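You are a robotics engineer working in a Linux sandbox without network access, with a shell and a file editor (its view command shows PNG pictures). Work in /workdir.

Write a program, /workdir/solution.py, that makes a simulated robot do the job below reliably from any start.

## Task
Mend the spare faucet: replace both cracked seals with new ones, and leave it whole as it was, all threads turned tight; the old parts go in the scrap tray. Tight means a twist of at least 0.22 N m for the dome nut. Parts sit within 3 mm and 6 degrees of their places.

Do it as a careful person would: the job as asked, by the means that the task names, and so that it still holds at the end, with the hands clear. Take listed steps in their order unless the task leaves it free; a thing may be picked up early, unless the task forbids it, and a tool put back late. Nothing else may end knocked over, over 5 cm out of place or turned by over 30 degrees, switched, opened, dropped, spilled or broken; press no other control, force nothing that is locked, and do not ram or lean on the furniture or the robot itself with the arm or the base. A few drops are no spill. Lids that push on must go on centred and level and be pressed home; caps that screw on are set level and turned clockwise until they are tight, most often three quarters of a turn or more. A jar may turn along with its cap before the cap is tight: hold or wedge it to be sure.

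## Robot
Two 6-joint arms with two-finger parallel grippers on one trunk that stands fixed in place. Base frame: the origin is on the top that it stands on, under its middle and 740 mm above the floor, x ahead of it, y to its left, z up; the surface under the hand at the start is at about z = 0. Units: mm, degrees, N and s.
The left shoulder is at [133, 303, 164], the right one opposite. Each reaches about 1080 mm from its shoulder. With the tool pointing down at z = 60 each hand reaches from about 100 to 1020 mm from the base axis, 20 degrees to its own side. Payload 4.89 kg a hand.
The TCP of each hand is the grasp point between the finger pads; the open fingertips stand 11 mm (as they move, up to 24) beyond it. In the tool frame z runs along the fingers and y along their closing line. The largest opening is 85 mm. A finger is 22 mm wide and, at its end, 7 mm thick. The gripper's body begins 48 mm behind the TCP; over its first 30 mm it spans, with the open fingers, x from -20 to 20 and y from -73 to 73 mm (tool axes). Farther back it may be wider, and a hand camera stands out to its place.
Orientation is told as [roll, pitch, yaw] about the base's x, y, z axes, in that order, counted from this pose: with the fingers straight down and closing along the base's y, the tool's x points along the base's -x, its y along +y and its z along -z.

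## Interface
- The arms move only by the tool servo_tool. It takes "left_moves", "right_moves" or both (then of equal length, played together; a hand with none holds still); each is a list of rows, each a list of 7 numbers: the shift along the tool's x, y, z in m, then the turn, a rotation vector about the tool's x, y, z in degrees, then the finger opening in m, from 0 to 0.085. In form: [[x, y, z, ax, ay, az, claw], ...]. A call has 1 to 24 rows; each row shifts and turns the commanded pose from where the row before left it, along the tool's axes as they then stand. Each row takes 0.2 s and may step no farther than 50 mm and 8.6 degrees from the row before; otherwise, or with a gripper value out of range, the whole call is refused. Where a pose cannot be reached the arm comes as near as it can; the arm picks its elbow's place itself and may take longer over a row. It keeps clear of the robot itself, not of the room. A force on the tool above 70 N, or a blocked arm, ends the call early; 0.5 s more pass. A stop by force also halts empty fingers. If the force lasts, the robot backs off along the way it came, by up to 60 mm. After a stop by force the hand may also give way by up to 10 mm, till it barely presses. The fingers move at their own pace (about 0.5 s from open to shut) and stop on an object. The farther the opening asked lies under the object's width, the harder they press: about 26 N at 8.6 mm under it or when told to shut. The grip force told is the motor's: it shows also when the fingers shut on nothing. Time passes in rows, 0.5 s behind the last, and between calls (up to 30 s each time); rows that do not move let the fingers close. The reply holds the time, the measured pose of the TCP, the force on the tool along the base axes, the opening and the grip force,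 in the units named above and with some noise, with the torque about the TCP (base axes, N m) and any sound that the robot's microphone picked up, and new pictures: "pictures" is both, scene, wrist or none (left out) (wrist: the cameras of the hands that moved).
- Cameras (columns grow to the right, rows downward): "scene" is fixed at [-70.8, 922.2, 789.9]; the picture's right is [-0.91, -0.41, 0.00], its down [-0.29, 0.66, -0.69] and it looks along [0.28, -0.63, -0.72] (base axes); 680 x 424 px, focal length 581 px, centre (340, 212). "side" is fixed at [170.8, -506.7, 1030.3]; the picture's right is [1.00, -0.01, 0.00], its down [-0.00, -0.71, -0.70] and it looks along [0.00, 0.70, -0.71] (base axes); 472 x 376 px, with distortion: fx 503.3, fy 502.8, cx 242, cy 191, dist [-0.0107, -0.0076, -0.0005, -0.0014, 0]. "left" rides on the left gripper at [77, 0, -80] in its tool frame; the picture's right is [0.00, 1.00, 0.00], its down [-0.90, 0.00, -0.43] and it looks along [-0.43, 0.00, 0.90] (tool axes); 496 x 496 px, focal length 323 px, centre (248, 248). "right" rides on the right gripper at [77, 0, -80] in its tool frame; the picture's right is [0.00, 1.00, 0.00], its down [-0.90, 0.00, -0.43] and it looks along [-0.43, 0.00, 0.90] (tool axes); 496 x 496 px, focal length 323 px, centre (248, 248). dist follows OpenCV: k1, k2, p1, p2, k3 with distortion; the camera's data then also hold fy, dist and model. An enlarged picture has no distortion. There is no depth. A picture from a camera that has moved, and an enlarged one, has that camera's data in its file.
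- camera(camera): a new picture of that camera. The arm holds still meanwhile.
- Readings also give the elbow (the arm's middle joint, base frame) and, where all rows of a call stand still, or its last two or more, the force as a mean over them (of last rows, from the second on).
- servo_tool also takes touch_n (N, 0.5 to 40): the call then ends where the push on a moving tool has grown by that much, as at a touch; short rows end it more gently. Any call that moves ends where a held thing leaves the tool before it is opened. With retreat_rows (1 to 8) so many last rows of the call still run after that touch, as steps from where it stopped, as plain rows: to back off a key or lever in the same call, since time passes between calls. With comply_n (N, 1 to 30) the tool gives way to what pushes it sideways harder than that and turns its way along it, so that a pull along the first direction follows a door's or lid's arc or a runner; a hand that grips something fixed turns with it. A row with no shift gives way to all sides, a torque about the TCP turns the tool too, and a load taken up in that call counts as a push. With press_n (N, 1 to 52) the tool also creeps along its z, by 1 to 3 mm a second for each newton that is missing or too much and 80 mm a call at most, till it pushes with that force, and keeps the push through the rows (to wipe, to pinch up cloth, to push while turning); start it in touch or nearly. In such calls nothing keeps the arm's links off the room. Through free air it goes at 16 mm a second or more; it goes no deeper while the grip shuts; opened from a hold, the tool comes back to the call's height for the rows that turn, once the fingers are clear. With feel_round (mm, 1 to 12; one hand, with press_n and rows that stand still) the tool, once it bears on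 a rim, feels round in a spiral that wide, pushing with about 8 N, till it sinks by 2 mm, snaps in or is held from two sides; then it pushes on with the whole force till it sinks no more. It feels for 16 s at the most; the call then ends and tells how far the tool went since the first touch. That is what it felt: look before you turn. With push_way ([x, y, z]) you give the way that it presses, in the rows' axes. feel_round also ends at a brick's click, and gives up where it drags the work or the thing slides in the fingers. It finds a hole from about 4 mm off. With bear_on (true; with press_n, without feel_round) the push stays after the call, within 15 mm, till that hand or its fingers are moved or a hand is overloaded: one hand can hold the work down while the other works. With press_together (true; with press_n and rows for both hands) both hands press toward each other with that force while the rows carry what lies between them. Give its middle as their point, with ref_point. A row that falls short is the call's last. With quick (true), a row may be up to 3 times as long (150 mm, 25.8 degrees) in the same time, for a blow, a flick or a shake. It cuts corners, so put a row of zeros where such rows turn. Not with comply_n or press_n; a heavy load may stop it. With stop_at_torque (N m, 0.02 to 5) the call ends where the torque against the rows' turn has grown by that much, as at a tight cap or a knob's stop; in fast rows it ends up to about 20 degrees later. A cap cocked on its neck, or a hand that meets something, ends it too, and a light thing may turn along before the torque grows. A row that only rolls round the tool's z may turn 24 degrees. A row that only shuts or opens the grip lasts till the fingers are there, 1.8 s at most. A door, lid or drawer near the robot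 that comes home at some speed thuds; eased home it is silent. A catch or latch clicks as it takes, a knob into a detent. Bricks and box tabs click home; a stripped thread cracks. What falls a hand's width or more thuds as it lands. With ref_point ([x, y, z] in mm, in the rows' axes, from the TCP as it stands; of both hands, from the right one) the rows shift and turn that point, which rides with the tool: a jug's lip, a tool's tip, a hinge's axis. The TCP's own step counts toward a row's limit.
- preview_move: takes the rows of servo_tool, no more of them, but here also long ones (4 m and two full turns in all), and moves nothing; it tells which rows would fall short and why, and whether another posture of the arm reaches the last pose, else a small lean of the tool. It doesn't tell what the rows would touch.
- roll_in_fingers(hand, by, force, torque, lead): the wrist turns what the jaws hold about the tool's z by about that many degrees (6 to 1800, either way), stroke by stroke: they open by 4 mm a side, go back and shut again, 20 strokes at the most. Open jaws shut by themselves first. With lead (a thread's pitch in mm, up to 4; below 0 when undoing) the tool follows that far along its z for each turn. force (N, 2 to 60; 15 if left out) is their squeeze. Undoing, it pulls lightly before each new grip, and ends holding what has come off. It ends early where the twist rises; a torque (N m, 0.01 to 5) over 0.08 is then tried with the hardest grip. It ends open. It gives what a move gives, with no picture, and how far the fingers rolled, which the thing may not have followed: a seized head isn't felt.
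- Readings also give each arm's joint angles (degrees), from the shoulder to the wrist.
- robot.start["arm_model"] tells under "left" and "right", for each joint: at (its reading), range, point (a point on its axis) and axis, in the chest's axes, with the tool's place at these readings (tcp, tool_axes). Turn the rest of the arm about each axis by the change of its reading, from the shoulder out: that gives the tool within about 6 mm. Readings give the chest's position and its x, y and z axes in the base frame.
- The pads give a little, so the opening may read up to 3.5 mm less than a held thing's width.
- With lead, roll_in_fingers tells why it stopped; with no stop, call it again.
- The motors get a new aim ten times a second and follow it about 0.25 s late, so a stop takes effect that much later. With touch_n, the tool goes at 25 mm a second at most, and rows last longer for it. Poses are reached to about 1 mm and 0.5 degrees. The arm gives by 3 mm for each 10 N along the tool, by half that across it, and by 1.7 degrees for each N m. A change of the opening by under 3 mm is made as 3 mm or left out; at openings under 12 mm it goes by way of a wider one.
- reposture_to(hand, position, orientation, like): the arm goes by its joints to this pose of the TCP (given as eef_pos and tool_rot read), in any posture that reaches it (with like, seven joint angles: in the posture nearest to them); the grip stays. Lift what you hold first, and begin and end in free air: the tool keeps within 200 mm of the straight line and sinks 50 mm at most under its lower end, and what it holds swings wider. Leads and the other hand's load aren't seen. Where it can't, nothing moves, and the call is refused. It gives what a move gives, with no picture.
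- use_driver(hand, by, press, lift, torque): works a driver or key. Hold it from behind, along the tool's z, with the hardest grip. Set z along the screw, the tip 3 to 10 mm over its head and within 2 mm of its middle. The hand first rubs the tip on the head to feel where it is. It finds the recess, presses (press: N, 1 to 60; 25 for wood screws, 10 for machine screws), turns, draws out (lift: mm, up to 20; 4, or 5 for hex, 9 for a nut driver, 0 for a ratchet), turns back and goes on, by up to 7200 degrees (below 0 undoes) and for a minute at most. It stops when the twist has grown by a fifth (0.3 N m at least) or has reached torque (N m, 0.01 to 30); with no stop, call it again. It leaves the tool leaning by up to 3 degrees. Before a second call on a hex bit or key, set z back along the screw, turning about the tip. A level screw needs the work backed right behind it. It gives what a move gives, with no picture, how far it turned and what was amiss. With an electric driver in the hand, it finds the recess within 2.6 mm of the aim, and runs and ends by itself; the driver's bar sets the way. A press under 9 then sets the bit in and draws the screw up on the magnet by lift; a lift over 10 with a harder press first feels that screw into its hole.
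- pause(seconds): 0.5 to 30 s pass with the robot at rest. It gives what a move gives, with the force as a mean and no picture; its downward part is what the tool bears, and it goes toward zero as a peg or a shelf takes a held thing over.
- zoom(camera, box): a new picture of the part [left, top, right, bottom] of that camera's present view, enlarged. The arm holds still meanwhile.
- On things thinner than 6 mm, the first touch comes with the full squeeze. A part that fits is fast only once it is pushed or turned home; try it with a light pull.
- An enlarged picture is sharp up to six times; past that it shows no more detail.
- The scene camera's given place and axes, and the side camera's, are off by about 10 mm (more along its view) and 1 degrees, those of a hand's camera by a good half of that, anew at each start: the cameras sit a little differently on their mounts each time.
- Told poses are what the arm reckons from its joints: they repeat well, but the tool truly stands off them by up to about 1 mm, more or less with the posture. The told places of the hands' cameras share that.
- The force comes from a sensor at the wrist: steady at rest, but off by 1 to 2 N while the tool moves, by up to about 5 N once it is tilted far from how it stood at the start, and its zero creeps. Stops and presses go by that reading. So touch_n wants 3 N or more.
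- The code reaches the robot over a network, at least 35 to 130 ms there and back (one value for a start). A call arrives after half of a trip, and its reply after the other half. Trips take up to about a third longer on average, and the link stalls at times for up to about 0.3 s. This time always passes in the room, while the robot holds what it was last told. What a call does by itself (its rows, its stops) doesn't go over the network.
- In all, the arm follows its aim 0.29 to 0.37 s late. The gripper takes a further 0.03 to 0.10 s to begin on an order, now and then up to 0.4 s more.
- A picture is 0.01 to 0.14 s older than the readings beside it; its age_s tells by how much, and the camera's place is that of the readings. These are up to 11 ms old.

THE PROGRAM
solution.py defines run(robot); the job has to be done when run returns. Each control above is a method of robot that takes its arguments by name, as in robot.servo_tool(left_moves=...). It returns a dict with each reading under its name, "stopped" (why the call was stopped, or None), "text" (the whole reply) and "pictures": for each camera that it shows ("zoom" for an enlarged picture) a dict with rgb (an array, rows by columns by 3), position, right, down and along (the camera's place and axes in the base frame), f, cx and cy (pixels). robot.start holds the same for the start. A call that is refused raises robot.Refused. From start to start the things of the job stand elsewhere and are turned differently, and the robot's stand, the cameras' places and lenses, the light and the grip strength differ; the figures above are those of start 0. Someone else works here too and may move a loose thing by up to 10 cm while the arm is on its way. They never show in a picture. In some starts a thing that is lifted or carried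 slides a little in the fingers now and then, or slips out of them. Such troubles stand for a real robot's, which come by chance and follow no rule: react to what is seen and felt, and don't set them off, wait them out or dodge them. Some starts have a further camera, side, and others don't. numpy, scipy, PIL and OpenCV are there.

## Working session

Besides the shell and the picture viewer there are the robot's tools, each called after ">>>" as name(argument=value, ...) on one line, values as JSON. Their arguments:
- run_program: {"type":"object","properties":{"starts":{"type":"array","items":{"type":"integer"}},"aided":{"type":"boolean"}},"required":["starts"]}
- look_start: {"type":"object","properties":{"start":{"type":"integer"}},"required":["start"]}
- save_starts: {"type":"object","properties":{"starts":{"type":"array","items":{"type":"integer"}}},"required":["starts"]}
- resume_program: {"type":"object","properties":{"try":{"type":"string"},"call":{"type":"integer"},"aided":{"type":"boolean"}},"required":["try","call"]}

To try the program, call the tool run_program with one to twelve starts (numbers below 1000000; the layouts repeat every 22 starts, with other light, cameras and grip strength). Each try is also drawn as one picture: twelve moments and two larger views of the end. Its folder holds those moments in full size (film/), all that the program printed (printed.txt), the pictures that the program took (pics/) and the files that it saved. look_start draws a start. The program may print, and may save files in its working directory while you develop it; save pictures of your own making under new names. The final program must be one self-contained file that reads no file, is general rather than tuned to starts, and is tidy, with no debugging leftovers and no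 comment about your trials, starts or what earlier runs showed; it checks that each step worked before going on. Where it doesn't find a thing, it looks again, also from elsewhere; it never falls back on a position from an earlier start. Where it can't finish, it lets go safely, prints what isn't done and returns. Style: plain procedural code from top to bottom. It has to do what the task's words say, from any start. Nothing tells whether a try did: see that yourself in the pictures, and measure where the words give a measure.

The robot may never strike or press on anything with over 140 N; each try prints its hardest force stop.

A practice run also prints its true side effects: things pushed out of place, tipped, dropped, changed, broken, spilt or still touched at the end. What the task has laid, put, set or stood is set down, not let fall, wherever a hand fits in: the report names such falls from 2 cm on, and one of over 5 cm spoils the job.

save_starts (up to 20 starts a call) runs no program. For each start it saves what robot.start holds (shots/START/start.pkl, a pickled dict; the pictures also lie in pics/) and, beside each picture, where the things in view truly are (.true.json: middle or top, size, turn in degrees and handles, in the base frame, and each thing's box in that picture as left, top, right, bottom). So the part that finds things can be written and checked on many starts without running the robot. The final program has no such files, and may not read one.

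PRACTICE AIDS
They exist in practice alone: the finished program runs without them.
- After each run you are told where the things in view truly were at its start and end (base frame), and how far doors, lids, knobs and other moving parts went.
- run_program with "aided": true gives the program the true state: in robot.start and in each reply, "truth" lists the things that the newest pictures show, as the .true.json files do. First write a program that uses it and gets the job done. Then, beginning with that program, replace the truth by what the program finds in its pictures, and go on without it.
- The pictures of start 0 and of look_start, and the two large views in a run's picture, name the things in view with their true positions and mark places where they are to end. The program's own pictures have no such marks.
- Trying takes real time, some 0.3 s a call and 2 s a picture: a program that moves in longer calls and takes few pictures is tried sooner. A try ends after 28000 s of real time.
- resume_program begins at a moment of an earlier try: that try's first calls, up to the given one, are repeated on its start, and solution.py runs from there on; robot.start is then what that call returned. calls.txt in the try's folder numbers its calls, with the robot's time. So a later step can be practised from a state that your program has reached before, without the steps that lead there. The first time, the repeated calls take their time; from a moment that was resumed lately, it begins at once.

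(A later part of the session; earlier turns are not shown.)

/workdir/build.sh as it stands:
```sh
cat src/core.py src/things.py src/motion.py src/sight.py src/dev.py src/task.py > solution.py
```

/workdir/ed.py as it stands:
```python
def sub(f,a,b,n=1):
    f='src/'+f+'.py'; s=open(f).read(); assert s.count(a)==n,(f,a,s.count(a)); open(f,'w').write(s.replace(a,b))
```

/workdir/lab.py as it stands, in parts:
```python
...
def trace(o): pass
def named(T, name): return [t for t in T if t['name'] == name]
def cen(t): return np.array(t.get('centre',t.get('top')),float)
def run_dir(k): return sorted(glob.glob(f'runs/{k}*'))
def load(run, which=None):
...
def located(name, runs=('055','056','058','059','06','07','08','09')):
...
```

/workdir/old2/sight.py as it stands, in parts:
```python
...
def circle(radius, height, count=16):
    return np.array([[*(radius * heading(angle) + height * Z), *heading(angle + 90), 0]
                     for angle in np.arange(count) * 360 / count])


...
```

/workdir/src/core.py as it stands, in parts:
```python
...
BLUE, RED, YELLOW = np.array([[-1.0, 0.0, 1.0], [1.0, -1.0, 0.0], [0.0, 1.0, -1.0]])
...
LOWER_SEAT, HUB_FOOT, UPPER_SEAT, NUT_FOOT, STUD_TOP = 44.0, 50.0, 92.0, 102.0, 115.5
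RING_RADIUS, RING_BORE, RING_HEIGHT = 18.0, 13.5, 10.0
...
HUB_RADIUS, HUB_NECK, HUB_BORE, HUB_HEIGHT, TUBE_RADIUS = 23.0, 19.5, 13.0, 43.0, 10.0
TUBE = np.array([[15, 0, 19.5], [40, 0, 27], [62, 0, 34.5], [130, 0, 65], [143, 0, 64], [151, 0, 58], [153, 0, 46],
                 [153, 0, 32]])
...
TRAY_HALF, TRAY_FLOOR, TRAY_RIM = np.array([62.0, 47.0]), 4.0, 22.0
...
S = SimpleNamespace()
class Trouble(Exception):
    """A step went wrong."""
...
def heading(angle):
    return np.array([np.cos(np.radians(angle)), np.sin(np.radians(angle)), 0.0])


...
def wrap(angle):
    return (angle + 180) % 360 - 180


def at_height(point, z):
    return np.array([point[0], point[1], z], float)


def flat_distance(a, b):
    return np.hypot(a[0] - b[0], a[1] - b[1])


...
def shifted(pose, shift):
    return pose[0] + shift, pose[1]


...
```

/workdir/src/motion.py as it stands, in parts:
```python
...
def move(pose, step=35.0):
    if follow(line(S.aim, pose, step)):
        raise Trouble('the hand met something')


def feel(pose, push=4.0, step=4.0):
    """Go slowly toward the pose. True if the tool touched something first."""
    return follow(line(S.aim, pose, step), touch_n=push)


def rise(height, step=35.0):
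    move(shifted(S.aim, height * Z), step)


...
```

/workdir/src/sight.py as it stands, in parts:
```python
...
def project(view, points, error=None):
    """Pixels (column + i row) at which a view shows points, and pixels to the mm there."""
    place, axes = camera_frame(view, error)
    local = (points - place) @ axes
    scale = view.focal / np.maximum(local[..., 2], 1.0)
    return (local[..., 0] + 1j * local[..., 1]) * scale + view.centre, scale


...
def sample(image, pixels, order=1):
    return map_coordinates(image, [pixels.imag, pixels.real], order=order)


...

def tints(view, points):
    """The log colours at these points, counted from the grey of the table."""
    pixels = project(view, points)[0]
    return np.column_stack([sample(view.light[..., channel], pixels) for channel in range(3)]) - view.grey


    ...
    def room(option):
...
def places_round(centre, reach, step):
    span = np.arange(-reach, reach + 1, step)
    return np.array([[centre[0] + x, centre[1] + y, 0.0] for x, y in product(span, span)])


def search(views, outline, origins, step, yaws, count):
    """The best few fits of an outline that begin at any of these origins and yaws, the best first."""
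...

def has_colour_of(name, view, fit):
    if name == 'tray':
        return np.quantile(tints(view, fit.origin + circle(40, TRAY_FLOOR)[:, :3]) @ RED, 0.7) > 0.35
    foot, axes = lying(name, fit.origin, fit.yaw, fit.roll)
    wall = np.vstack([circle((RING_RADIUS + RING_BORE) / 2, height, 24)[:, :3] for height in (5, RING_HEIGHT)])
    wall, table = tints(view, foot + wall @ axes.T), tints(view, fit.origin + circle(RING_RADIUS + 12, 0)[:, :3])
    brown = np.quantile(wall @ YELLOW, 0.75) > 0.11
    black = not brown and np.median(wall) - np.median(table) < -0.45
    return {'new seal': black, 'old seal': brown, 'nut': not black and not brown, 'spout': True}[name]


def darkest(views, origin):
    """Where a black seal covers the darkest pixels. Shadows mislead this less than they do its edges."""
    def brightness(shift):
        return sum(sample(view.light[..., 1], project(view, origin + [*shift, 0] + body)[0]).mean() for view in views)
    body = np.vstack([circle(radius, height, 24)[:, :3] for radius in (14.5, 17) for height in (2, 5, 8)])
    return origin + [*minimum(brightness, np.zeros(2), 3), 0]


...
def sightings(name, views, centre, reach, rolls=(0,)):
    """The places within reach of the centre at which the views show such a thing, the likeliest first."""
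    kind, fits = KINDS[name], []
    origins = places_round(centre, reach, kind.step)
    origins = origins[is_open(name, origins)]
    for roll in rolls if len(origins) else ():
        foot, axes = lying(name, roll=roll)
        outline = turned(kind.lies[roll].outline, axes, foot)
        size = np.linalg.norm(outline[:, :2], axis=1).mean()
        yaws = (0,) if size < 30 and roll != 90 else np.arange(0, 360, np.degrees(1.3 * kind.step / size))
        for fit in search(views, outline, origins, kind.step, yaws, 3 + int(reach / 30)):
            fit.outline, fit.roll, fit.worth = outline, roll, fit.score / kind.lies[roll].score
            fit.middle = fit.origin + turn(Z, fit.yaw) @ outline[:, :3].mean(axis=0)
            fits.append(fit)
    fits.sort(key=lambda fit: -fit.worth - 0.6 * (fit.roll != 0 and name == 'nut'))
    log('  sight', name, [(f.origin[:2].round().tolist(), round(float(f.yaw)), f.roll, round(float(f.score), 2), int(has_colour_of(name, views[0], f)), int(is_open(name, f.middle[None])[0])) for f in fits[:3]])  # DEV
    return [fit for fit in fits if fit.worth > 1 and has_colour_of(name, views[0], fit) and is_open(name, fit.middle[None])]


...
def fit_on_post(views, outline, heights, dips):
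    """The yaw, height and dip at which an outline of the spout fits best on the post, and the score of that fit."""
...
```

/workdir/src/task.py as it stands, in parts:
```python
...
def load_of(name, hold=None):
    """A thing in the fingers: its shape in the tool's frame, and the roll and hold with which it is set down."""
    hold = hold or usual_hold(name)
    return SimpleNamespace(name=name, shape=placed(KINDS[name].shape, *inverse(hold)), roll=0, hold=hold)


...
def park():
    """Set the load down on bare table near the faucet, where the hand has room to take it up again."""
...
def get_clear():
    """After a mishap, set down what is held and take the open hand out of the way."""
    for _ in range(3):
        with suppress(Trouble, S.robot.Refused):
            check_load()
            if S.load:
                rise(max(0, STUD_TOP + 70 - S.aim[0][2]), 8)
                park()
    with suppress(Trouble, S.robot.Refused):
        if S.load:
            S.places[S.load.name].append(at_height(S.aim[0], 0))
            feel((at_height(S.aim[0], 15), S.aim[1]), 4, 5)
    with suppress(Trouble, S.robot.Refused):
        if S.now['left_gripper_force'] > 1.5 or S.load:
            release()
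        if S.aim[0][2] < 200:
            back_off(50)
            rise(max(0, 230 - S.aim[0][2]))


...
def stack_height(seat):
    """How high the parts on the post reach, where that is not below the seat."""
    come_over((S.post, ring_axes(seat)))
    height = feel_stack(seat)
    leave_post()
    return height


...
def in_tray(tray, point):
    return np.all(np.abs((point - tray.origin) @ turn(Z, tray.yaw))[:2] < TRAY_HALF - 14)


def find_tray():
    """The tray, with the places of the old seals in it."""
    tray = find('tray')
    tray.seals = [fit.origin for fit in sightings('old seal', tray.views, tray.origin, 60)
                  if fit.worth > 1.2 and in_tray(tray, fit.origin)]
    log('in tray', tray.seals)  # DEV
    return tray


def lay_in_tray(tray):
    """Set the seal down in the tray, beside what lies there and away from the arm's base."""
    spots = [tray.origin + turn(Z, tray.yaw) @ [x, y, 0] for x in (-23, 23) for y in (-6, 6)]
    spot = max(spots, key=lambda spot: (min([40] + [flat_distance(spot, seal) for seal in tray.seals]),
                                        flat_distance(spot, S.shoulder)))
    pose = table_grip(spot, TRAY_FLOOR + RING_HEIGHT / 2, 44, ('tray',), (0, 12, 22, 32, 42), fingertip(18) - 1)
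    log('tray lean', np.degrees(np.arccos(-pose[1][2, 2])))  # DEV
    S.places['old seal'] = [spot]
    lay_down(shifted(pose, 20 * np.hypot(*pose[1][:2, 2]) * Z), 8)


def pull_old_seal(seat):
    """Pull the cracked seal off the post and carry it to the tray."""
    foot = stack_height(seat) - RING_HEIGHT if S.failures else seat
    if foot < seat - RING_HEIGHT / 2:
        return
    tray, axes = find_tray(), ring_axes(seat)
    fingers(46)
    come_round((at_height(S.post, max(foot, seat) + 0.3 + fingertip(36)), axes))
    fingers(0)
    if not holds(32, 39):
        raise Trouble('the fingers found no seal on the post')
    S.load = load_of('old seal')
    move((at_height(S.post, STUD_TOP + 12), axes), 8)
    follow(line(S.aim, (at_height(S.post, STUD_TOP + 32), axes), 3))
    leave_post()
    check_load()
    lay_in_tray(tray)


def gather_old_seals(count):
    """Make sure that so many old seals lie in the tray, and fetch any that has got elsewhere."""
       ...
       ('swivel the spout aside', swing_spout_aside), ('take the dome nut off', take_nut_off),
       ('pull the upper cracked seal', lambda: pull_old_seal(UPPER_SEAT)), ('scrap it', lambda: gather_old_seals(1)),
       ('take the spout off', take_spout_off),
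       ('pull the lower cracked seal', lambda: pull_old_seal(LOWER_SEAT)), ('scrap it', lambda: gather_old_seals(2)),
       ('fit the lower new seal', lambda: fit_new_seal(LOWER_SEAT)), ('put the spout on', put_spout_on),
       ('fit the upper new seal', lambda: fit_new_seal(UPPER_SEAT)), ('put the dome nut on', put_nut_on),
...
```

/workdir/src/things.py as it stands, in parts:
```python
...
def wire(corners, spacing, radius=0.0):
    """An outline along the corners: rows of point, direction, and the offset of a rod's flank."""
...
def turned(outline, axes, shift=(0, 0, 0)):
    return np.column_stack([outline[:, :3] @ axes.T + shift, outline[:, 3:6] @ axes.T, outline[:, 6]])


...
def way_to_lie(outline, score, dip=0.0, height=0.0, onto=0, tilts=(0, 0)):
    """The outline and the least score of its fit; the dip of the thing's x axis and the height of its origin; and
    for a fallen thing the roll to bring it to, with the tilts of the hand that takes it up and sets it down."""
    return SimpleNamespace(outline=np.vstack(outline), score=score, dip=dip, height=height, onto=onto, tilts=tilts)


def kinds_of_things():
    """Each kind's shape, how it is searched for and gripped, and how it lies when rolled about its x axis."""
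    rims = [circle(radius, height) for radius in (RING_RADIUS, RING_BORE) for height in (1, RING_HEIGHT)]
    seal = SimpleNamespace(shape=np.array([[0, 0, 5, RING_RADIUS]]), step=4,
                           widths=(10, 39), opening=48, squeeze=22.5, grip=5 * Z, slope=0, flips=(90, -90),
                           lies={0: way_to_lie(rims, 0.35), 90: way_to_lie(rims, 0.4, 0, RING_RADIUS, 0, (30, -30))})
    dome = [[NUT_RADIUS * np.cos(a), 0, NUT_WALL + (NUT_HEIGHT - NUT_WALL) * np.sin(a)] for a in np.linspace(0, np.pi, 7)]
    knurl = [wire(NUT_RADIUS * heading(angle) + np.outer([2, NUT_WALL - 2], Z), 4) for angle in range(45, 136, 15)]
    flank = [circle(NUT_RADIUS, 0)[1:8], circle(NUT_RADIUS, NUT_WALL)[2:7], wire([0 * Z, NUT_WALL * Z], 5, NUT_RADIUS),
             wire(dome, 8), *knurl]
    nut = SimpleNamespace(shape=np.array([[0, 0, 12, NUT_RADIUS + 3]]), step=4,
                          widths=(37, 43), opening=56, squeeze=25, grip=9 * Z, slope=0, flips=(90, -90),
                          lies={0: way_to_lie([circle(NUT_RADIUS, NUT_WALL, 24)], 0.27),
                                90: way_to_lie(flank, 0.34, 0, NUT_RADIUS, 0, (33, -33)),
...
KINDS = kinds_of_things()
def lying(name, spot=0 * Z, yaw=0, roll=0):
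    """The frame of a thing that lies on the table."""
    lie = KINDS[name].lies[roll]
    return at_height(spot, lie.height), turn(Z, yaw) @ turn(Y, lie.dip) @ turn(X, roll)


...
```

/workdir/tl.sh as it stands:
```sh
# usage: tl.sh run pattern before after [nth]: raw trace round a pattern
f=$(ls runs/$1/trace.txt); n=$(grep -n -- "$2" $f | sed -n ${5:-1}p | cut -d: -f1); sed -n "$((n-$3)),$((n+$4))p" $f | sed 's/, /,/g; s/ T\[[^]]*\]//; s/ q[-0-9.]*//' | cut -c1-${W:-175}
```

View /workdir/o.png

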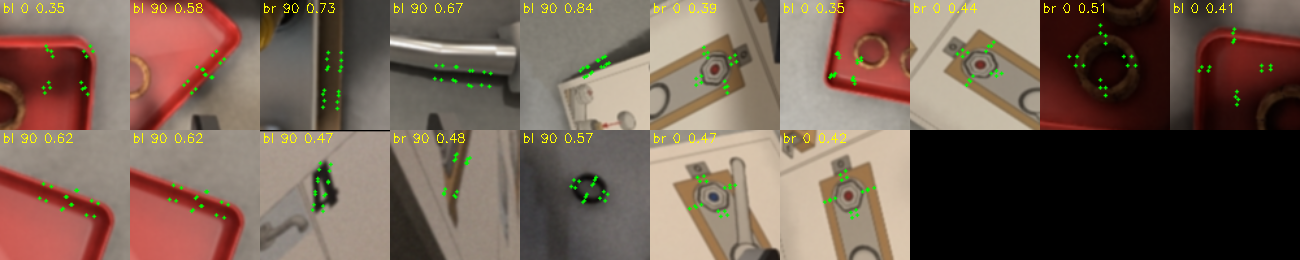

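```bash
cd /workdir && f=runs/068_start119/trace.txt; n=$(grep -n "== pull the lower cracked seal 0" $f | cut -d: -f1); sed -n "$n,$((n+75))p" $f | grep -v "# view\|sight" | sed 's/, /,/g; s/ q[-0-9.]*//; s/ T\[[^]]*\]//' | cut -c1-210 | head -60
```

```text
# == pull the lower cracked seal 0 403.60
409.7 p[434.9,286.8,345.0] r[-4.6,15.7,-31.5] F[-0.7,0.3,0.7] w33.6/0.0 e[-0.7,0.2,0.5]   | stops so far: 1,the hardest at 70 N
413.4 p[175.0,149.1,235.1] r[0.1,25.7,-30.0] F[-1.1,0.2,0.6] w33.6/0.0 e[-1.1,0.6,0.5]   | stops so far: 1,the hardest at 70 N
415.8 p[176.4,147.9,166.6] r[0.1,25.3,-30.1] F[-0.5,-0.4,1.3] w33.6/0.1 e[-0.2,-0.2,-0.0]   | stops so far: 1,the hardest at 70 N
418.0 p[109.8,186.2,164.1] r[-0.1,-4.9,-30.2] F[-0.7,-0.5,0.4] w33.6/0.0 e[-0.1,-0.4,-0.7]   | stops so far: 1,the hardest at 70 N
# located tray [145.3,169.2,0.0] 99.61 0 0.74 [TRUE,[145.00,166.00,4.00],100.00,None]
# in tray [[158.4,142.9,0.0]]
419.9 p[109.9,186.1,164.1] r[-0.1,-4.8,-30.2] F[-0.6,-0.3,0.6] w45.5/0.0 e[-0.0,-0.5,-0.7]   | stops so far: 1,the hardest at 70 N
425.7 p[255.5,519.4,203.2] r[-1.9,0.9,-30.3] F[-1.3,0.2,0.2] w45.5/0.0 e[0.1,-0.2,-1.2]   | stops so far: 1,the hardest at 70 N
426.7 p[255.4,519.6,169.5] r[-1.8,0.9,-30.3] F[-0.5,-0.4,0.6] w45.5/0.0 e[-0.1,0.4,0.2]   | stops so far: 1,the hardest at 70 N
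427.6 p[255.5,519.3,160.7] r[-1.8,0.9,-29.8] F[-0.1,0.0,0.8] w45.5/0.0 e[0.1,-0.3,0.2]   | stops so far: 1,the hardest at 70 N
432.2 p[255.3,519.0,67.1] r[-1.8,0.9,-29.8] F[-0.7,0.1,0.7] w45.5/0.0 e[-0.1,-0.6,0.5] {'touch_n': 8}  | stops so far: 1,the hardest at 70 N
434.0 p[255.6,519.2,67.5] r[-1.6,0.9,-29.8] F[-1.1,-0.6,3.6] w35.1/42.6 e[0.2,-0.4,0.9]   | stops so far: 1,the hardest at 70 N
436.3 p[255.5,519.5,99.7] r[-0.6,0.9,-29.4] F[1.3,2.0,-0.9] w24.9/42.4 e[0.1,-0.1,-27.8]  stopped in row 8 (left hand): the force on the tool passed its limit a | stops so far: 2,the hardest at 70 N
# TROUBLE the hand met something [255.5,519.5,99.7]
437.9 p[255.5,519.6,99.8] r[-0.4,0.8,-29.3] F[-1.8,-1.1,-1.4] w24.9/42.7 e[0.0,0.1,-85.7]  stopped in row 5 (left hand): the force on the tool passed its limit a | stops so far: 3,the hardest at 98 N
439.4 p[255.4,519.6,100.0] r[-0.4,0.7,-29.2] F[-2.6,-3.1,0.1] w24.9/43.0 e[-0.1,0.0,-85.5]  stopped in row 5 (left hand): the force on the tool passed its limit a | stops so far: 4,the hardest at 98 N
440.8 p[255.3,519.6,100.2] r[-0.3,0.6,-29.1] F[-0.8,-1.5,0.2] w24.9/42.1 e[-0.1,0.0,-85.3]  stopped in row 5 (left hand): the force on the tool passed its limit a | stops so far: 5,the hardest at 98 N
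441.5 p[255.3,519.6,100.2] r[-0.3,0.7,-29.0] F[0.5,1.2,0.2] w24.9/43.3 e[0.0,0.0,85.2] {'touch_n': 4} stopped in row 1 (left hand): the force on the tool changed by as much | stops so far: 5,the hardest at 98 N
442.6 p[255.3,519.7,100.2] r[-0.2,0.7,-28.9] F[-0.9,0.1,0.4] w29.6/0.1 e[0.0,0.1,0.0]   | stops so far: 5,the hardest at 98 N
443.8 p[255.3,519.7,100.2] r[-0.2,0.7,-28.9] F[-1.0,-0.1,0.7] w37.7/0.1 e[0.0,0.1,0.0]   | stops so far: 5,the hardest at 98 N
444.9 p[256.1,518.9,150.6] r[-0.2,0.7,-28.9] F[-0.4,-0.9,-0.8] w37.7/0.1 e[0.1,-0.6,0.4]   | stops so far: 5,the hardest at 98 N
446.3 p[256.0,518.8,230.6] r[-0.2,0.7,-28.9] F[-0.8,0.2,-0.6] w37.7/0.0 e[0.0,-0.7,0.6]   | stops so far: 5,the hardest at 98 N
# == pull the lower cracked seal 1 446.30
448.3 p[255.6,519.9,170.4] r[-0.9,1.5,-0.1] F[-0.5,-0.2,0.3] w37.7/0.2 e[0.2,0.3,-0.1]   | stops so far: 5,the hardest at 98 N
449.2 p[255.5,519.5,160.6] r[-0.9,1.6,-0.1] F[-1.3,0.3,0.4] w37.7/0.1 e[0.1,-0.1,0.1]   | stops so far: 5,the hardest at 98 N
450.4 p[255.5,519.5,160.5] r[-0.9,1.6,-0.1] F[-1.3,0.4,0.5] w29.6/0.1 e[0.1,-0.1,0.0]   | stops so far: 5,the hardest at 98 N
455.7 p[255.5,520.2,77.5] r[-0.9,1.5,-0.1] F[-0.5,-0.3,1.4] w29.6/0.1 e[0.1,0.6,11.8] {'touch_n': 4.0} stopped in row 24 (left hand): the force on the tool changed by as muc | stops so far: 5,the hardest at 98 
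# stack 54.76
456.6 p[255.4,520.4,82.6] r[-0.9,1.5,-0.1] F[-0.2,-0.7,-0.5] w29.6/0.0 e[-0.1,0.2,0.1]   | stops so far: 5,the hardest at 98 N
458.0 p[255.6,520.2,170.2] r[-0.8,1.5,-0.1] F[-0.7,0.1,0.1] w29.6/0.1 e[0.1,0.0,-0.3]   | stops so far: 5,the hardest at 98 N
461.6 p[180.5,169.5,235.4] r[-0.1,25.7,-0.1] F[0.1,0.6,1.1] w29.6/0.1 e[0.1,0.3,0.8]   | stops so far: 5,the hardest at 98 N
463.9 p[177.0,165.2,167.1] r[-0.1,25.8,-0.2] F[-0.9,0.7,1.6] w29.6/0.0 e[-0.7,-0.1,0.5]   | stops so far: 5,the hardest at 98 N
466.0 p[101.0,165.5,165.9] r[-0.1,-4.1,0.2] F[-0.1,-0.7,0.3] w29.6/0.2 e[0.3,0.2,1.1]   | stops so far: 5,the hardest at 98 N
# located tray [145.7,165.7,0.0] 99.69 0 0.76 [TRUE,[145.00,166.00,4.00],100.00,None]
# in tray [[158.6,143.3,0.0]]
467.9 p[101.0,165.5,165.8] r[-0.1,-4.1,0.2] F[0.0,-0.5,0.3] w46.4/0.0 e[0.3,0.2,1.0]   | stops so far: 5,the hardest at 98 N
473.7 p[256.2,520.1,238.1] r[-0.9,2.1,0.2] F[-0.3,1.1,0.4] w46.4/0.1 e[0.8,0.5,-0.2]   | stops so far: 5,the hardest at 98 N
474.8 p[255.8,519.8,170.5] r[-0.9,2.1,0.2] F[-0.9,-0.5,-0.4] w46.4/0.0 e[0.4,0.2,0.0]   | stops so far: 5,the hardest at 98 N
475.8 p[255.9,519.7,160.5] r[-0.9,2.0,0.2] F[0.0,0.4,0.0] w46.4/0.1 e[0.5,0.1,0.0]   | stops so far: 5,the hardest at 98 N
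480.3 p[256.0,520.3,67.1] r[-0.9,2.0,0.2] F[-1.0,0.1,0.0] w46.4/0.1 e[0.6,0.7,-0.3] {'touch_n': 8}  | stops so far: 5,the hardest at 98 N
482.2 p[256.1,520.4,67.6] r[-0.9,2.0,0.2] F[-0.4,-0.2,1.2] w34.8/41.8 e[0.7,0.8,0.2]   | stops so far: 5,the hardest at 98 N
484.5 p[256.3,520.4,127.0] r[-0.9,2.0,0.2] F[-0.8,-0.1,-0.2] w34.8/42.3 e[0.9,0.8,-0.5]   | stops so far: 5,the hardest at 98 N
487.4 p[255.9,519.2,147.4] r[-0.8,1.9,-0.1] F[-0.4,0.3,-0.1] w16.8/42.9 e[0.5,-0.4,-0.1]   | stops so far: 5,the hardest at 98 N
488.3 p[255.8,519.3,170.6] r[-0.7,1.9,-0.1] F[0.2,-0.3,-0.6] w16.8/42.5 e[0.4,-0.3,0.1]   | stops so far: 5,the hardest at 98 N
# tray lean 12.00
493.6 p[144.1,186.2,85.1] r[-0.1,-12.1,44.7] F[-0.4,-1.0,0.2] w16.8/42.4 e[-0.4,0.1,0.1]   | stops so far: 5,the hardest at 98 N
494.7 p[144.1,185.6,59.8] r[-0.2,-12.1,44.7] F[-0.2,-1.5,0.3] w16.8/42.5 e[-0.4,-0.5,0.8]   | stops so far: 5,the hardest at 98 N
496.3 p[144.2,185.9,43.5] r[-0.1,-12.1,44.7] F[-0.7,-0.4,0.2] w16.8/42.5 e[-0.3,-0.2,0.5] {'touch_n': 4}  | stops so far: 5,the hardest at 98 N
498.3 p[144.5,185.9,34.2] r[-0.2,-12.1,44.7] F[-0.2,-1.0,1.2] w16.8/42.8 e[0.0,-0.2,29.2] {'touch_n': 3} stopped in row 7 (left hand): the force on the tool changed by as much | stops so far: 5,the hardest at 9
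# laid at -0.77
499.4 p[144.4,185.9,34.2] r[-0.1,-12.1,44.7] F[-0.6,-0.6,0.9] w22.9/3.9 e[-0.1,0.0,0.0]   | stops so far: 5,the hardest at 98 N
500.6 p[144.4,185.9,34.3] r[-0.1,-12.1,44.7] F[-0.6,-0.6,0.5] w30.7/1.6 e[-0.1,0.0,0.1]   | stops so far: 5,the hardest at 98 N
501.7 p[144.5,185.9,34.2] r[-0.1,-12.1,44.7] F[-0.4,-0.6,0.6] w44.4/0.1 e[0.0,0.0,0.0]   | stops so far: 5,the hardest at 98 N
502.9 p[136.7,178.8,82.5] r[-0.2,-12.1,44.7] F[-0.6,-1.1,0.5] w44.4/0.1 e[-0.2,0.1,-0.6]   | stops so far: 5,the hardest at 98 N
# == scrap it 0 502.90
505.4 p[170.6,190.1,234.1] r[0.2,25.7,45.5] F[-1.2,2.0,0.5] w44.4/0.0 e[0.1,-0.4,-0.5]   | stops so far: 5,the hardest at 98 N
507.8 p[176.1,183.8,166.0] r[0.0,25.7,30.4] F[-0.7,1.7,1.0] w44.4/0.1 e[-0.6,0.2,-0.6]   | stops so far: 5,the hardest at 98 N
510.2 p[110.1,145.0,164.7] r[-0.1,-4.0,30.2] F[-0.8,-0.6,0.3] w44.4/0.0 e[0.1,-0.1,-0.1]   | stops so far: 5,the hardest at 98 N
```

```bash
cd /workdir && f=runs/068_start122/trace.txt; n=$(grep -n "== put the dome nut on 0" $f | cut -d: -f1); sed -n "$n,$((n+32))p" $f | grep -v "# view" | sed 's/, /,/g; s/ q[-0-9.]*//; s/ T\[[^]]*\]//' | cut -c1-170; grep -h "located nut\|nut met" runs/068*/trace.txt | sed 's/\.00//g; s/, /,/g'
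```

```text
# == put the dome nut on 0 676.40
679.2 p[454.1,594.2,234.3] r[-0.2,25.4,-45.3] F[0.8,-0.5,0.6] w50.5/0.0 e[0.9,-1.1,-0.3]  
#   sight nut [[[433.00,624.00],0,0,0.39,1,1],[[321.00,446.00],353,90,0.26,1,1],[[322.00,461.00],-9,90,0.25,1,1]]
682.5 p[457.5,599.3,160.6] r[0.2,25.5,-45.0] F[1.3,-0.4,0.4] w50.2/0.0 e[-0.5,0.2,-0.0]  
684.6 p[402.8,653.8,158.8] r[0.2,-4.2,-44.7] F[0.4,-0.2,0.9] w50.5/0.1 e[-0.8,0.3,0.0]  
#   sight nut [[[432.00,624.00],0,0,0.34,1,1],[[419.00,627.00],75,90,0.18,1,1],[[437.00,617.00],210,90,0.17,1,1]]
# located nut [432.4,624.1,0.0] 0.00 0 0.34 [TRUE,[429.00,620.00,14.00],-49.00,0]
686.3 p[403.0,653.7,158.7] r[0.2,-4.2,-44.7] F[0.3,-0.1,1.0] w60.4/0.0 e[-0.6,0.2,-0.1]  
688.0 p[431.1,624.6,83.6] r[0.1,-0.1,-45.0] F[0.0,0.9,0.5] w60.4/0.1 e[-1.3,0.5,0.1]  
# again nut [-3.2,-3.2,0.0] 0.42 1.00
689.1 p[433.0,623.8,55.1] r[0.0,0.4,-44.9] F[0.2,0.3,0.7] w60.4/0.1 e[0.6,-0.3,-0.4]  
691.3 p[432.9,624.4,23.4] r[0.0,0.3,-45.0] F[0.1,0.7,0.7] w60.4/0.0 e[0.5,0.3,-0.1] {'touch_n': 5} 
692.6 p[432.8,624.3,23.2] r[-0.1,0.3,-45.0] F[0.1,-0.1,0.8] w39.6/17.6 e[0.4,0.2,-0.3]  
693.8 p[432.8,624.3,23.1] r[-0.1,0.3,-45.0] F[0.1,0.2,0.7] w60.4/0.0 e[0.4,0.2,-0.4]  
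695.5 p[432.8,624.4,23.1] r[0.3,0.2,45.2] F[0.3,0.7,0.7] w60.4/0.1 e[0.4,0.3,-0.4]  
696.6 p[432.7,624.3,23.0] r[0.3,0.2,45.3] F[0.1,0.6,0.5] w39.6/29.6 e[0.3,0.2,-0.5]  
698.2 p[432.4,624.1,72.8] r[0.3,0.2,45.3] F[0.3,0.6,-0.5] w39.6/29.9 e[0.0,0.0,-0.7]  
703.8 p[266.6,531.0,165.2] r[-0.1,0.1,-144.6] F[1.1,0.8,-0.1] w39.6/29.9 e[0.8,-0.5,-0.2]  
705.1 p[256.1,519.5,164.4] r[-0.1,0.2,-129.9] F[0.3,-0.2,-0.7] w39.6/30.2 e[0.8,-0.6,0.1]  
706.1 p[256.3,519.5,142.4] r[-0.1,0.2,-130.0] F[0.1,0.1,-0.2] w39.6/29.2 e[1.0,-0.6,0.1]  
708.1 p[255.7,519.8,135.2] r[-0.1,0.2,-130.0] F[-1.4,0.6,-0.5] w39.6/30.0 e[0.4,-0.3,10.9] {'touch_n': 4} stopped in row 7 (left hand): the force on the tool changed by a
# nut met the stud at [0.4,-0.3,10.9]
# TROUBLE the nut does not go over the stud [255.7,519.8,135.2]
710.2 p[255.9,519.9,186.0] r[-0.1,0.2,-130.0] F[0.6,0.2,-0.3] w39.6/30.6 e[0.2,0.1,0.5]  
# park nut [417.9,682.7,0.0] -150
714.0 p[417.8,681.9,72.8] r[0.1,0.0,-149.8] F[-0.1,0.0,0.0] w39.6/29.8 e[-0.1,-0.8,-0.7]  
715.1 p[417.9,682.1,47.3] r[0.1,-0.1,-149.8] F[0.5,0.2,0.3] w39.6/29.6 e[0.0,-0.6,-0.2]  
716.9 p[417.8,682.0,31.8] r[0.1,-0.1,-149.8] F[0.2,0.5,0.1] w39.6/30.0 e[-0.1,-0.7,0.3] {'touch_n': 4} 
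718.8 p[418.0,682.2,23.2] r[0.1,0.0,-149.8] F[0.1,0.3,1.0] w39.6/29.5 e[0.1,-0.5,29.7] {'touch_n': 3} stopped in row 7 (left hand): the force on the tool changed by as mu
# located nut [421.6,564.9,0.0] 0 0 0.48 [TRUE,[418,564,14],-77,0]
# nut met the stud at [0.0,-0.0,5.1]
# located nut [418.6,663.4,0.0] 0 0 0.52 [TRUE,[420,664,14],27,0]
# nut met the stud at [-0.5,-0.1,6.2]
# located nut [420.9,687.2,0.0] 0 0 0.37 [TRUE,[418,683,14],-47,0]
# nut met the stud at [0.1,0.2,5.6]
# located nut [418.7,684.5,0.0] 0 0 0.38 [TRUE,[418,682,14],-47,0]
# nut met the stud at [-0.3,0.1,4.8]
# located nut [423.0,566.8,0.0] 0 0 0.44 [TRUE,[420,564,14],-8,0]
# nut met the stud at [0.2,0.1,6.3]
# located nut [420.5,666.4,0.0] 0 0 0.34 [TRUE,[420,664,14],28,0]
# nut met the stud at [-0.1,0.3,5.8]
# located nut [432.4,624.1,0.0] 0 0 0.34 [TRUE,[429,620,14],-49,0]
# nut met the stud at [0.4,-0.3,10.9]
# located nut [418.0,682.8,0.0] 0 0 0.52 [TRUE,[418,682,14],115,0]
# nut met the stud at [-0.1,-0.2,5.8]
# located nut [438.5,663.1,0.0] 0 0 0.55 [TRUE,[439,663,14],18,0]
# nut met the stud at [-0.4,-0.2,4.9]
```

```bash
cd /workdir && cat > e1.py <<'EOF'
from ed import sub
s=open('src/sight.py').read()
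a=s.index("def has_colour_of"); b=s.index("def darkest")
s=s[:a]+'''def has_colour_of(name, views, fit):
    """The tray is red, the new seals are black and the old ones browner than all round them; the nut is neither."""
    if name == 'tray':
        return np.quantile(tints(views, fit.origin + circle(40, TRAY_FLOOR)[:, :3]) @ RED, 0.7) > 0.3
    foot, axes = lying(name, fit.origin, fit.yaw, fit.roll)
    wall = np.vstack([circle((RING_RADIUS + RING_BORE) / 2, height, 24)[:, :3] for height in (5, RING_HEIGHT)])
    wall = tints(views, foot + wall @ axes.T)
    table = tints(views, fit.origin + circle(RING_RADIUS + 12, 0, 24)[:, :3])
    brown = np.median(wall @ YELLOW) - np.quantile(table @ YELLOW, 0.85) > 0.07
    dark = np.median(wall) - np.quantile(table, 0.06 if fit.roll else 0.5) < -0.45
    grey = np.quantile(wall @ YELLOW, 0.75) < 0.11 and np.median(wall @ RED) < 0.3
    return {'new seal': grey and dark, 'old seal': brown, 'nut': grey and not dark, 'spout': True}[name]


'''+s[b:]
open('src/sight.py','w').write(s)
sub('sight','''def tints(view, points):
    """The log colours at these points, counted from the grey of the table."""
    pixels = project(view, points)[0]
    return np.column_stack([sample(view.light[..., channel], pixels) for channel in range(3)]) - view.grey
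''','''def tints(views, points):
    """The log colours at these points in each of the views, counted from the grey of the table."""
    return np.vstack([np.column_stack([sample(view.light[..., channel], project(view, points)[0])
                                       for channel in range(3)]) - view.grey for view in views])
''')
sub('sight',"has_colour_of(name, views[0], f)","has_colour_of(name, views, f)")
sub('sight',"has_colour_of(name, views[0], fit)","has_colour_of(name, views, fit)")
sub('things',"lies={0: way_to_lie(rims, 0.35)","lies={0: way_to_lie(rims, 0.32)")
sub('task','''tray.origin, 60)
                  if fit.worth > 1.2 and in_tray(tray, fit.origin)]''','''tray.origin, 60)
                  if in_tray(tray, fit.origin)]''')
sub('task',"    S.places['old seal'] = [spot]\n","")
sub('task','''def pull_old_seal(seat):
    """Pull the cracked seal off the post and carry it to the tray."""
    foot = stack_height(seat) - RING_HEIGHT if S.failures else seat
    if foot < seat - RING_HEIGHT / 2:
        return
''','''def scrap_old_seal(seat):
    """Pull the cracked seal off the post and carry it to the tray."""
    foot = stack_height(seat) - RING_HEIGHT if S.failures else seat
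    if foot < seat - RING_HEIGHT / 2:
        return gather_old_seals(1 if seat == UPPER_SEAT else 2)
''')
sub('task','''    S.load = load_of('old seal')
    move((at_height(S.post, STUD_TOP + 12), axes), 8)
''','''    if feel((at_height(S.post, STUD_TOP + 8), axes), 40, 5):
        raise Trouble('the fingers slid off the seal')
    S.load = load_of('old seal')
''')
sub('task','''       ('pull the upper cracked seal', lambda: pull_old_seal(UPPER_SEAT)), ('scrap it', lambda: gather_old_seals(1)),
       ('take the spout off', take_spout_off),
       ('pull the lower cracked seal', lambda: pull_old_seal(LOWER_SEAT)), ('scrap it', lambda: gather_old_seals(2)),
''','''       ('scrap the upper cracked seal', lambda: scrap_old_seal(UPPER_SEAT)), ('take the spout off', take_spout_off),
       ('scrap the lower cracked seal', lambda: scrap_old_seal(LOWER_SEAT)),
''')
sub('task','''            if S.load:
                rise(max(0, STUD_TOP + 70 - S.aim[0][2]), 8)
                park()
''','''            if S.load and not feel(shifted(S.aim, max(0, STUD_TOP + 70 - S.aim[0][2]) * Z), 25, 5):
                park()
''')
EOF
python3 e1.py; grep -h -A12 "^# located old\|width" /dev/null; for r in runs/068*; do n=$(grep -n "== pull the upper cracked seal 0" $r/trace.txt | cut -d: -f1); sed -n "$n,$((n+40))p" $r/trace.txt | grep -A4 "touch_n': 8" | tail -4 | sed 's/, /,/g; s/ q[-0-9.]*//; s/ T\[[^]]*\]//; s/ r\[[^]]*\]//' | cut -c1-130 | head -3; done
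```

```text
324.4 p[255.4,521.1,115.5] F[0.0,-0.8,3.4] w35.6/32.2 e[0.1,1.5,0.9]  
325.5 p[255.0,520.4,127.3] F[-0.1,0.2,-0.1] w35.6/33.0 e[-0.3,0.8,-0.2]  
328.2 p[255.4,520.4,148.2] F[0.1,0.7,0.3] w17.5/29.5 e[0.1,0.8,0.7]  
281.5 p[254.9,619.6,115.3] F[0.1,0.2,0.1] w35.9/29.6 e[-0.3,-0.0,0.7]  
282.6 p[254.8,620.0,127.8] F[-0.6,-0.2,-1.0] w35.9/29.9 e[-0.4,0.4,0.3]  
284.7 p[255.0,619.1,148.9] F[-0.3,0.3,-0.2] w17.3/29.1 e[-0.2,-0.5,1.4]  
337.0 p[255.0,519.8,115.4] F[-0.3,1.1,1.1] w35.6/43.8 e[0.1,-0.0,0.8]  
338.1 p[254.8,519.3,127.3] F[-0.4,0.2,-0.8] w35.6/43.9 e[-0.1,-0.5,-0.2]  
340.2 p[254.9,519.7,136.4] F[1.6,2.6,-18.7] w26.4/45.1 e[-0.0,-0.1,-11.1]  
347.2 p[255.2,520.1,115.6] F[-0.7,-0.1,0.3] w35.7/42.8 e[-0.2,0.5,1.0]  
348.4 p[255.2,519.9,127.9] F[-0.5,-0.4,-0.2] w35.7/42.2 e[-0.2,0.3,0.4]  
349.8 p[255.2,519.7,134.7] F[-1.4,0.3,-0.6] w25.2/43.0 e[-0.2,0.1,-12.8]  stopped in row 5 (left hand): the force on the tool pass
340.8 p[255.6,520.4,116.0] F[0.2,0.7,2.4] w35.7/40.2 e[0.1,0.3,1.4]  
341.9 p[255.2,519.7,127.4] F[-1.4,0.1,0.0] w35.7/40.2 e[-0.3,-0.4,-0.1]  
344.0 p[255.1,520.2,138.4] F[5.2,9.4,-30.7] w24.7/39.4 e[-0.4,0.1,-9.1]  
286.4 p[254.7,621.1,115.6] F[0.2,-0.8,2.2] w35.9/34.4 e[-0.7,0.9,1.0]  
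287.5 p[254.5,620.3,127.2] F[0.0,0.0,-1.0] w35.9/34.9 e[-0.9,0.1,-0.3]  
290.4 p[254.2,620.7,148.0] F[0.2,0.2,-0.8] w17.3/32.4 e[-1.2,0.5,0.5]  
330.2 p[255.1,520.1,115.7] F[0.3,0.8,2.9] w35.6/29.9 e[-0.2,0.0,1.1]  
331.3 p[255.2,519.8,127.0] F[0.0,0.0,0.0] w35.6/29.5 e[-0.1,-0.3,-0.5]  
333.5 p[255.3,519.8,148.4] F[0.2,0.0,0.4] w19.5/11.6 e[0.0,-0.3,0.9]  
279.8 p[255.0,620.7,115.7] F[-0.1,-0.5,3.0] w36.0/36.8 e[0.2,0.3,1.1]  
281.0 p[255.2,620.7,128.1] F[-0.4,0.0,-0.2] w36.0/35.9 e[0.4,0.3,0.6]  
283.9 p[255.2,620.5,148.2] F[0.4,0.2,0.1] w17.6/35.2 e[0.4,0.1,0.7]  
```

```bash
cd /workdir && cat > t5.py <<'EOF'
from lab import *
import lab
cases=[]
for run,idx in located('spout',('056','058','059','061','068')):
    K,V=load(run,idx); T=named(K[idx[-1]]['truth'],'swivel spout')
    if not T or not 10<=T[0].get('tilt',0)<=15: continue
    t=T[0]; mount=K[idx[-1]]['mount']
    hub=at_height(cen(t),0)-77.5*heading(t['yaw']); cases.append((run,[V[i] for i in idx[-2:]],hub,t['yaw'],mount))
print(len(cases))
tube, neck = wire(TUBE[1:5], 14, TUBE_RADIUS), circle(HUB_NECK, HUB_HEIGHT); bore=circle(HUB_BORE, HUB_HEIGHT)
inner=wire(TUBE[1:5],14,4); mid=wire(TUBE[1:5],14,6.5); core=wire(TUBE[1:5],14,1.5)
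end=wire(TUBE[4:],8,TUBE_RADIUS)
variants={'now':[tube,neck,bore],'inner':[tube,inner,neck,bore],'3':[tube,mid,core,neck,bore],'end':[tube,end,neck,bore],'inner+end':[tube,inner,end,neck,bore]}
foot,axes=lying('spout')
for k,o in variants.items():
    o=turned(np.vstack(o),axes,foot); res=[]
    for run,views,hub,yaw,mount in cases:
        S.mount_error=mount; size=np.linalg.norm(o[:,:2],axis=1).mean()
        f=search(views,o,places_round(hub+[2,-2,0],12,6),6,np.arange(0,360,np.degrees(7.8/size)),1)[0]
        res.append((wrap(f.yaw-yaw),flat_distance(f.origin,hub),f.score))
    r=np.array(res); print(k,'yaw',r[:,0].round().astype(int),'\n   pos',r[:,1].round().astype(int),'score min/med',r[:,2].min().round(2),np.median(r[:,2]).round(2))
EOF
python3 t5.py
```

```text
29
now yaw [ 1  1  1  1  0  1  6  0  0  1 10  0  0  7  1  1  1  1 -7  1  1  7  1  1  8  0  1  1  0] 
   pos [2 2 2 1 0 2 2 1 1 2 2 1 1 3 2 2 2 2 3 1 1 2 3 1 1 0 0 1 3] score min/med 0.51 0.62
inner yaw [ 1  1  0  1  0  1  1  0  0  0  1  1  0  1  3  2  1 -1  0  1  1  1  1  0  1  0  2  1  0] 
   pos [2 2 2 1 0 2 1 1 1 2 1 1 0 2 2 2 2 2 2 1 1 1 3 1 0 0 1 1 3] score min/med 0.48 0.59
3 yaw [1 1 2 1 1 1 1 0 0 1 1 2 2 1 1 2 1 1 0 1 1 1 1 1 1 1 1 1 0] 
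   pos [2 2 2 1 0 2 1 1 1 2 1 1 1 2 2 2 2 2 2 1 1 1 3 1 0 0 1 1 3] score min/med 0.49 0.58
end yaw [1 1 1 1 0 1 1 0 0 0 7 0 0 8 1 1 1 1 0 1 1 1 1 0 1 0 1 1 0] 
   pos [2 2 2 1 0 2 1 1 1 2 1 1 0 3 2 2 2 2 2 1 1 1 2 1 0 0 0 1 3] score min/med 0.49 0.57
inner+end yaw [ 1  1  1  1  0  1  1  0  0  0  5  0  0  1  1  1  0 -1  0  1  1  0  0  0  1  0  0  1  0] 
   pos [2 2 2 1 0 2 1 1 1 2 1 1 0 2 2 2 2 2 2 1 1 1 2 1 0 0 0 1 3] score min/med 0.46 0.54
```

```bash
cd /workdir && cat > t6.py <<'EOF'
from lab import *
tube, neck = wire(TUBE[1:5], 14, TUBE_RADIUS), circle(HUB_NECK, HUB_HEIGHT); bore=circle(HUB_BORE, HUB_HEIGHT)
streaks=[wire(TUBE[1:5],14,r) for r in (6.5,1.5)]
variants={'now':np.vstack([tube,neck,bore]),'3':np.vstack([tube,*streaks,neck,bore])}
for run in sorted(r for p in ('057','058','059','06') for r in run_dir(p)):
    if not os.path.exists(run+'/views.pkl'): continue
    views=[]; step=''
    for l in open(run+'/trace.txt'):
        if l.startswith('# view'): views.append(int(l.split()[2]))
        if l.startswith('# =='): step=l
        if l.startswith('# spout') and ('spout o' in step):
            idx=views[-3:]; K,V=load(run,idx); S.mount_error=K[idx[-1]]['mount']; S.post=at_height(K[idx[-1]]['room']['post'][0],0)
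            t=[t for i in idx for t in named(K[i]['truth'],'swivel spout')]
            print(run[5:],t and (t[0]['centre'],t[0]['yaw'],t[0].get('tilt')),end=' ')
            for k,o in variants.items():
                f=fit_on_post([V[i] for i in idx],o,range(50,115,3),range(2,25,4)); print(k,f.yaw,f.dip,f.height,round(f.score,2),end=' | ')
            print()
# lying ones: worth of each lie
for run,idx in located('spout',('057','058','059','06')):
    K,V=load(run,idx); T=named(K[idx[-1]]['truth'],'swivel spout'); S.mount_error=K[idx[-1]]['mount']
    if not T or (T[0].get('tilt',0)<16 and run[5:8]=='068' and idx[0]%2): continue
    S.room={k:S.room[k] for k in ('faucet','post','mast')}; S.post=at_height(S.room['post'][0],0)
    print(run[5:],T[0]['yaw'],T[0].get('tilt'),end=' ')
    for k,o in variants.items():
        KINDS['spout'].lies[0].outline=o
        for roll in ((0,94,-94) if k=='now' else (0,)):
            f=sightings('spout',[V[i] for i in idx[-2:]],at_height(cen(T[0]),0),90,(roll,)); print(k,roll,f and (round(f[0].yaw),round(f[0].score,2)),end=' | ')
    print()
EOF
timeout 570 python3 t6.py | sed 's/np.float64//g'
```

```text
059_start3 ([295.0, 458.0, 109.0], -58.0, 5) now -53 6 74 0.52 | 3 -57 6 74 0.44 | 
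060_start0 ([425.0, 695.0, 17.0], -30.0, 94) now -68 2 56 0.3 | 3 -69 22 56 0.23 | 
060_start0 ([425.0, 695.0, 17.0], -30.0, 94) now 107 2 53 0.3 | 3 -69 22 56 0.24 | 
060_start0 ([425.0, 695.0, 17.0], -30.0, 94) now 62 2 53 0.3 | 3 106 2 53 0.21 | 
060_start0 ([425.0, 695.0, 17.0], -30.0, 94) now 90 2 53 0.28 | 3 65 2 50 0.2 | 
068_start110 ([329.0, 163.0, 28.0], -90.0, 12) now -68 22 53 0.3 | 3 -69 22 53 0.25 | 
068_start117 ([295.0, 948.0, 28.0], 59.0, 13) now -62 2 56 0.28 | 3 -62 2 56 0.23 | 
068_start117 ([424.0, 914.0, 28.0], 59.0, 13) now -92 2 56 0.25 | 3 -100 2 56 0.21 | 
068_start118 ([432.0, 885.0, 28.0], -1.0, 13) now -68 22 53 0.28 | 3 -72 22 50 0.23 | 
068_start119 ([577.0, 681.0, 17.0], 98.0, 94) now -169 2 50 0.32 | 3 -62 2 53 0.22 | 
068_start121 ([335.0, 907.0, 28.0], 0.0, 13) now -62 2 56 0.21 | 3 -68 18 50 0.16 | 
068_start123 ([380.0, 588.0, 17.0], -99.0, 94) now 104 2 50 0.25 | 3 -51 2 53 0.2 | 
058_start1 -31.0 13 now 0 (330, (0.64)) | now 94 [] | now -94 [] | 3 0 (330, (0.55)) | 
059_start3 -30.0 13 now 0 (330, (0.63)) | now 94 [] | now -94 [] | 3 0 (330, (0.63)) | 
059_start3 -30.0 13 now 0 (330, (0.75)) | now 94 [] | now -94 [] | 3 0 (330, (0.65)) | 
060_start0 -30.0 94 now 0 [] | now 94 (333, (0.34)) | now -94 [] | 3 0 [] | 
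061_start0 -30.0 94 now 0 [] | now 94 (333, (0.34)) | now -94 [] | 3 0 [] | 
061_start0 0.0 13 now 0 (1, (0.7)) | now 94 [] | now -94 [] | 3 0 (1, (0.64)) | 
068_start110 -31.0 13 now 0 (339, (0.59)) | now 94 [] | now -94 [] | 3 0 (330, (0.55)) | 
068_start110 -90.0 12 now 0 (270, (0.79)) | now 94 [] | now -94 [] | 3 0 (272, (0.71)) | 
068_start117 -31.0 13 now 0 (336, (0.61)) | now 94 [] | now -94 [] | 3 0 (330, (0.65)) | 
068_start117 59.0 13 now 0 (60, (0.7)) | now 94 [] | now -94 [] | 3 0 (61, (0.63)) | 
068_start117 59.0 13 now 0 (51, (0.59)) | now 94 [] | now -94 [] | 3 0 (60, (0.6)) | 
068_start118 -30.0 13 now 0 (323, (0.51)) | now 94 [] | now -94 [] | 3 0 (330, (0.55)) | 
068_start118 -1.0 13 now 0 (0, (0.58)) | now 94 [] | now -94 [] | 3 0 (0, (0.54)) | 
068_start119 98.0 94 now 0 [] | now 94 (98, (0.32)) | now -94 [] | 3 0 [] | 
068_start119 98.0 94 now 0 [] | now 94 (98, (0.35)) | now -94 [] | 3 0 [] | 
068_start119 22.0 94 now 0 [] | now 94 (22, (0.4)) | now -94 [] | 3 0 [] | 
068_start119 50.0 12 now 0 (52, (0.59)) | now 94 [] | now -94 [] | 3 0 (51, (0.51)) | 
068_start120 -30.0 13 now 0 (331, (0.74)) | now 94 [] | now -94 [] | 3 0 (331, (0.68)) | 
068_start121 0.0 13 now 0 (1, (0.58)) | now 94 [] | now -94 [] | 3 0 (1, (0.52)) | 
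068_start122 0.0 13 now 0 (1, (0.54)) | now 94 [] | now -94 [] | 3 0 (1, (0.49)) | 
068_start123 -99.0 94 now 0 [] | now 94 [] | now -94 (261, (0.42)) | 3 0 [] | 
068_start123 -99.0 94 now 0 [] | now 94 [] | now -94 (261, (0.38)) | 3 0 [] | 
```

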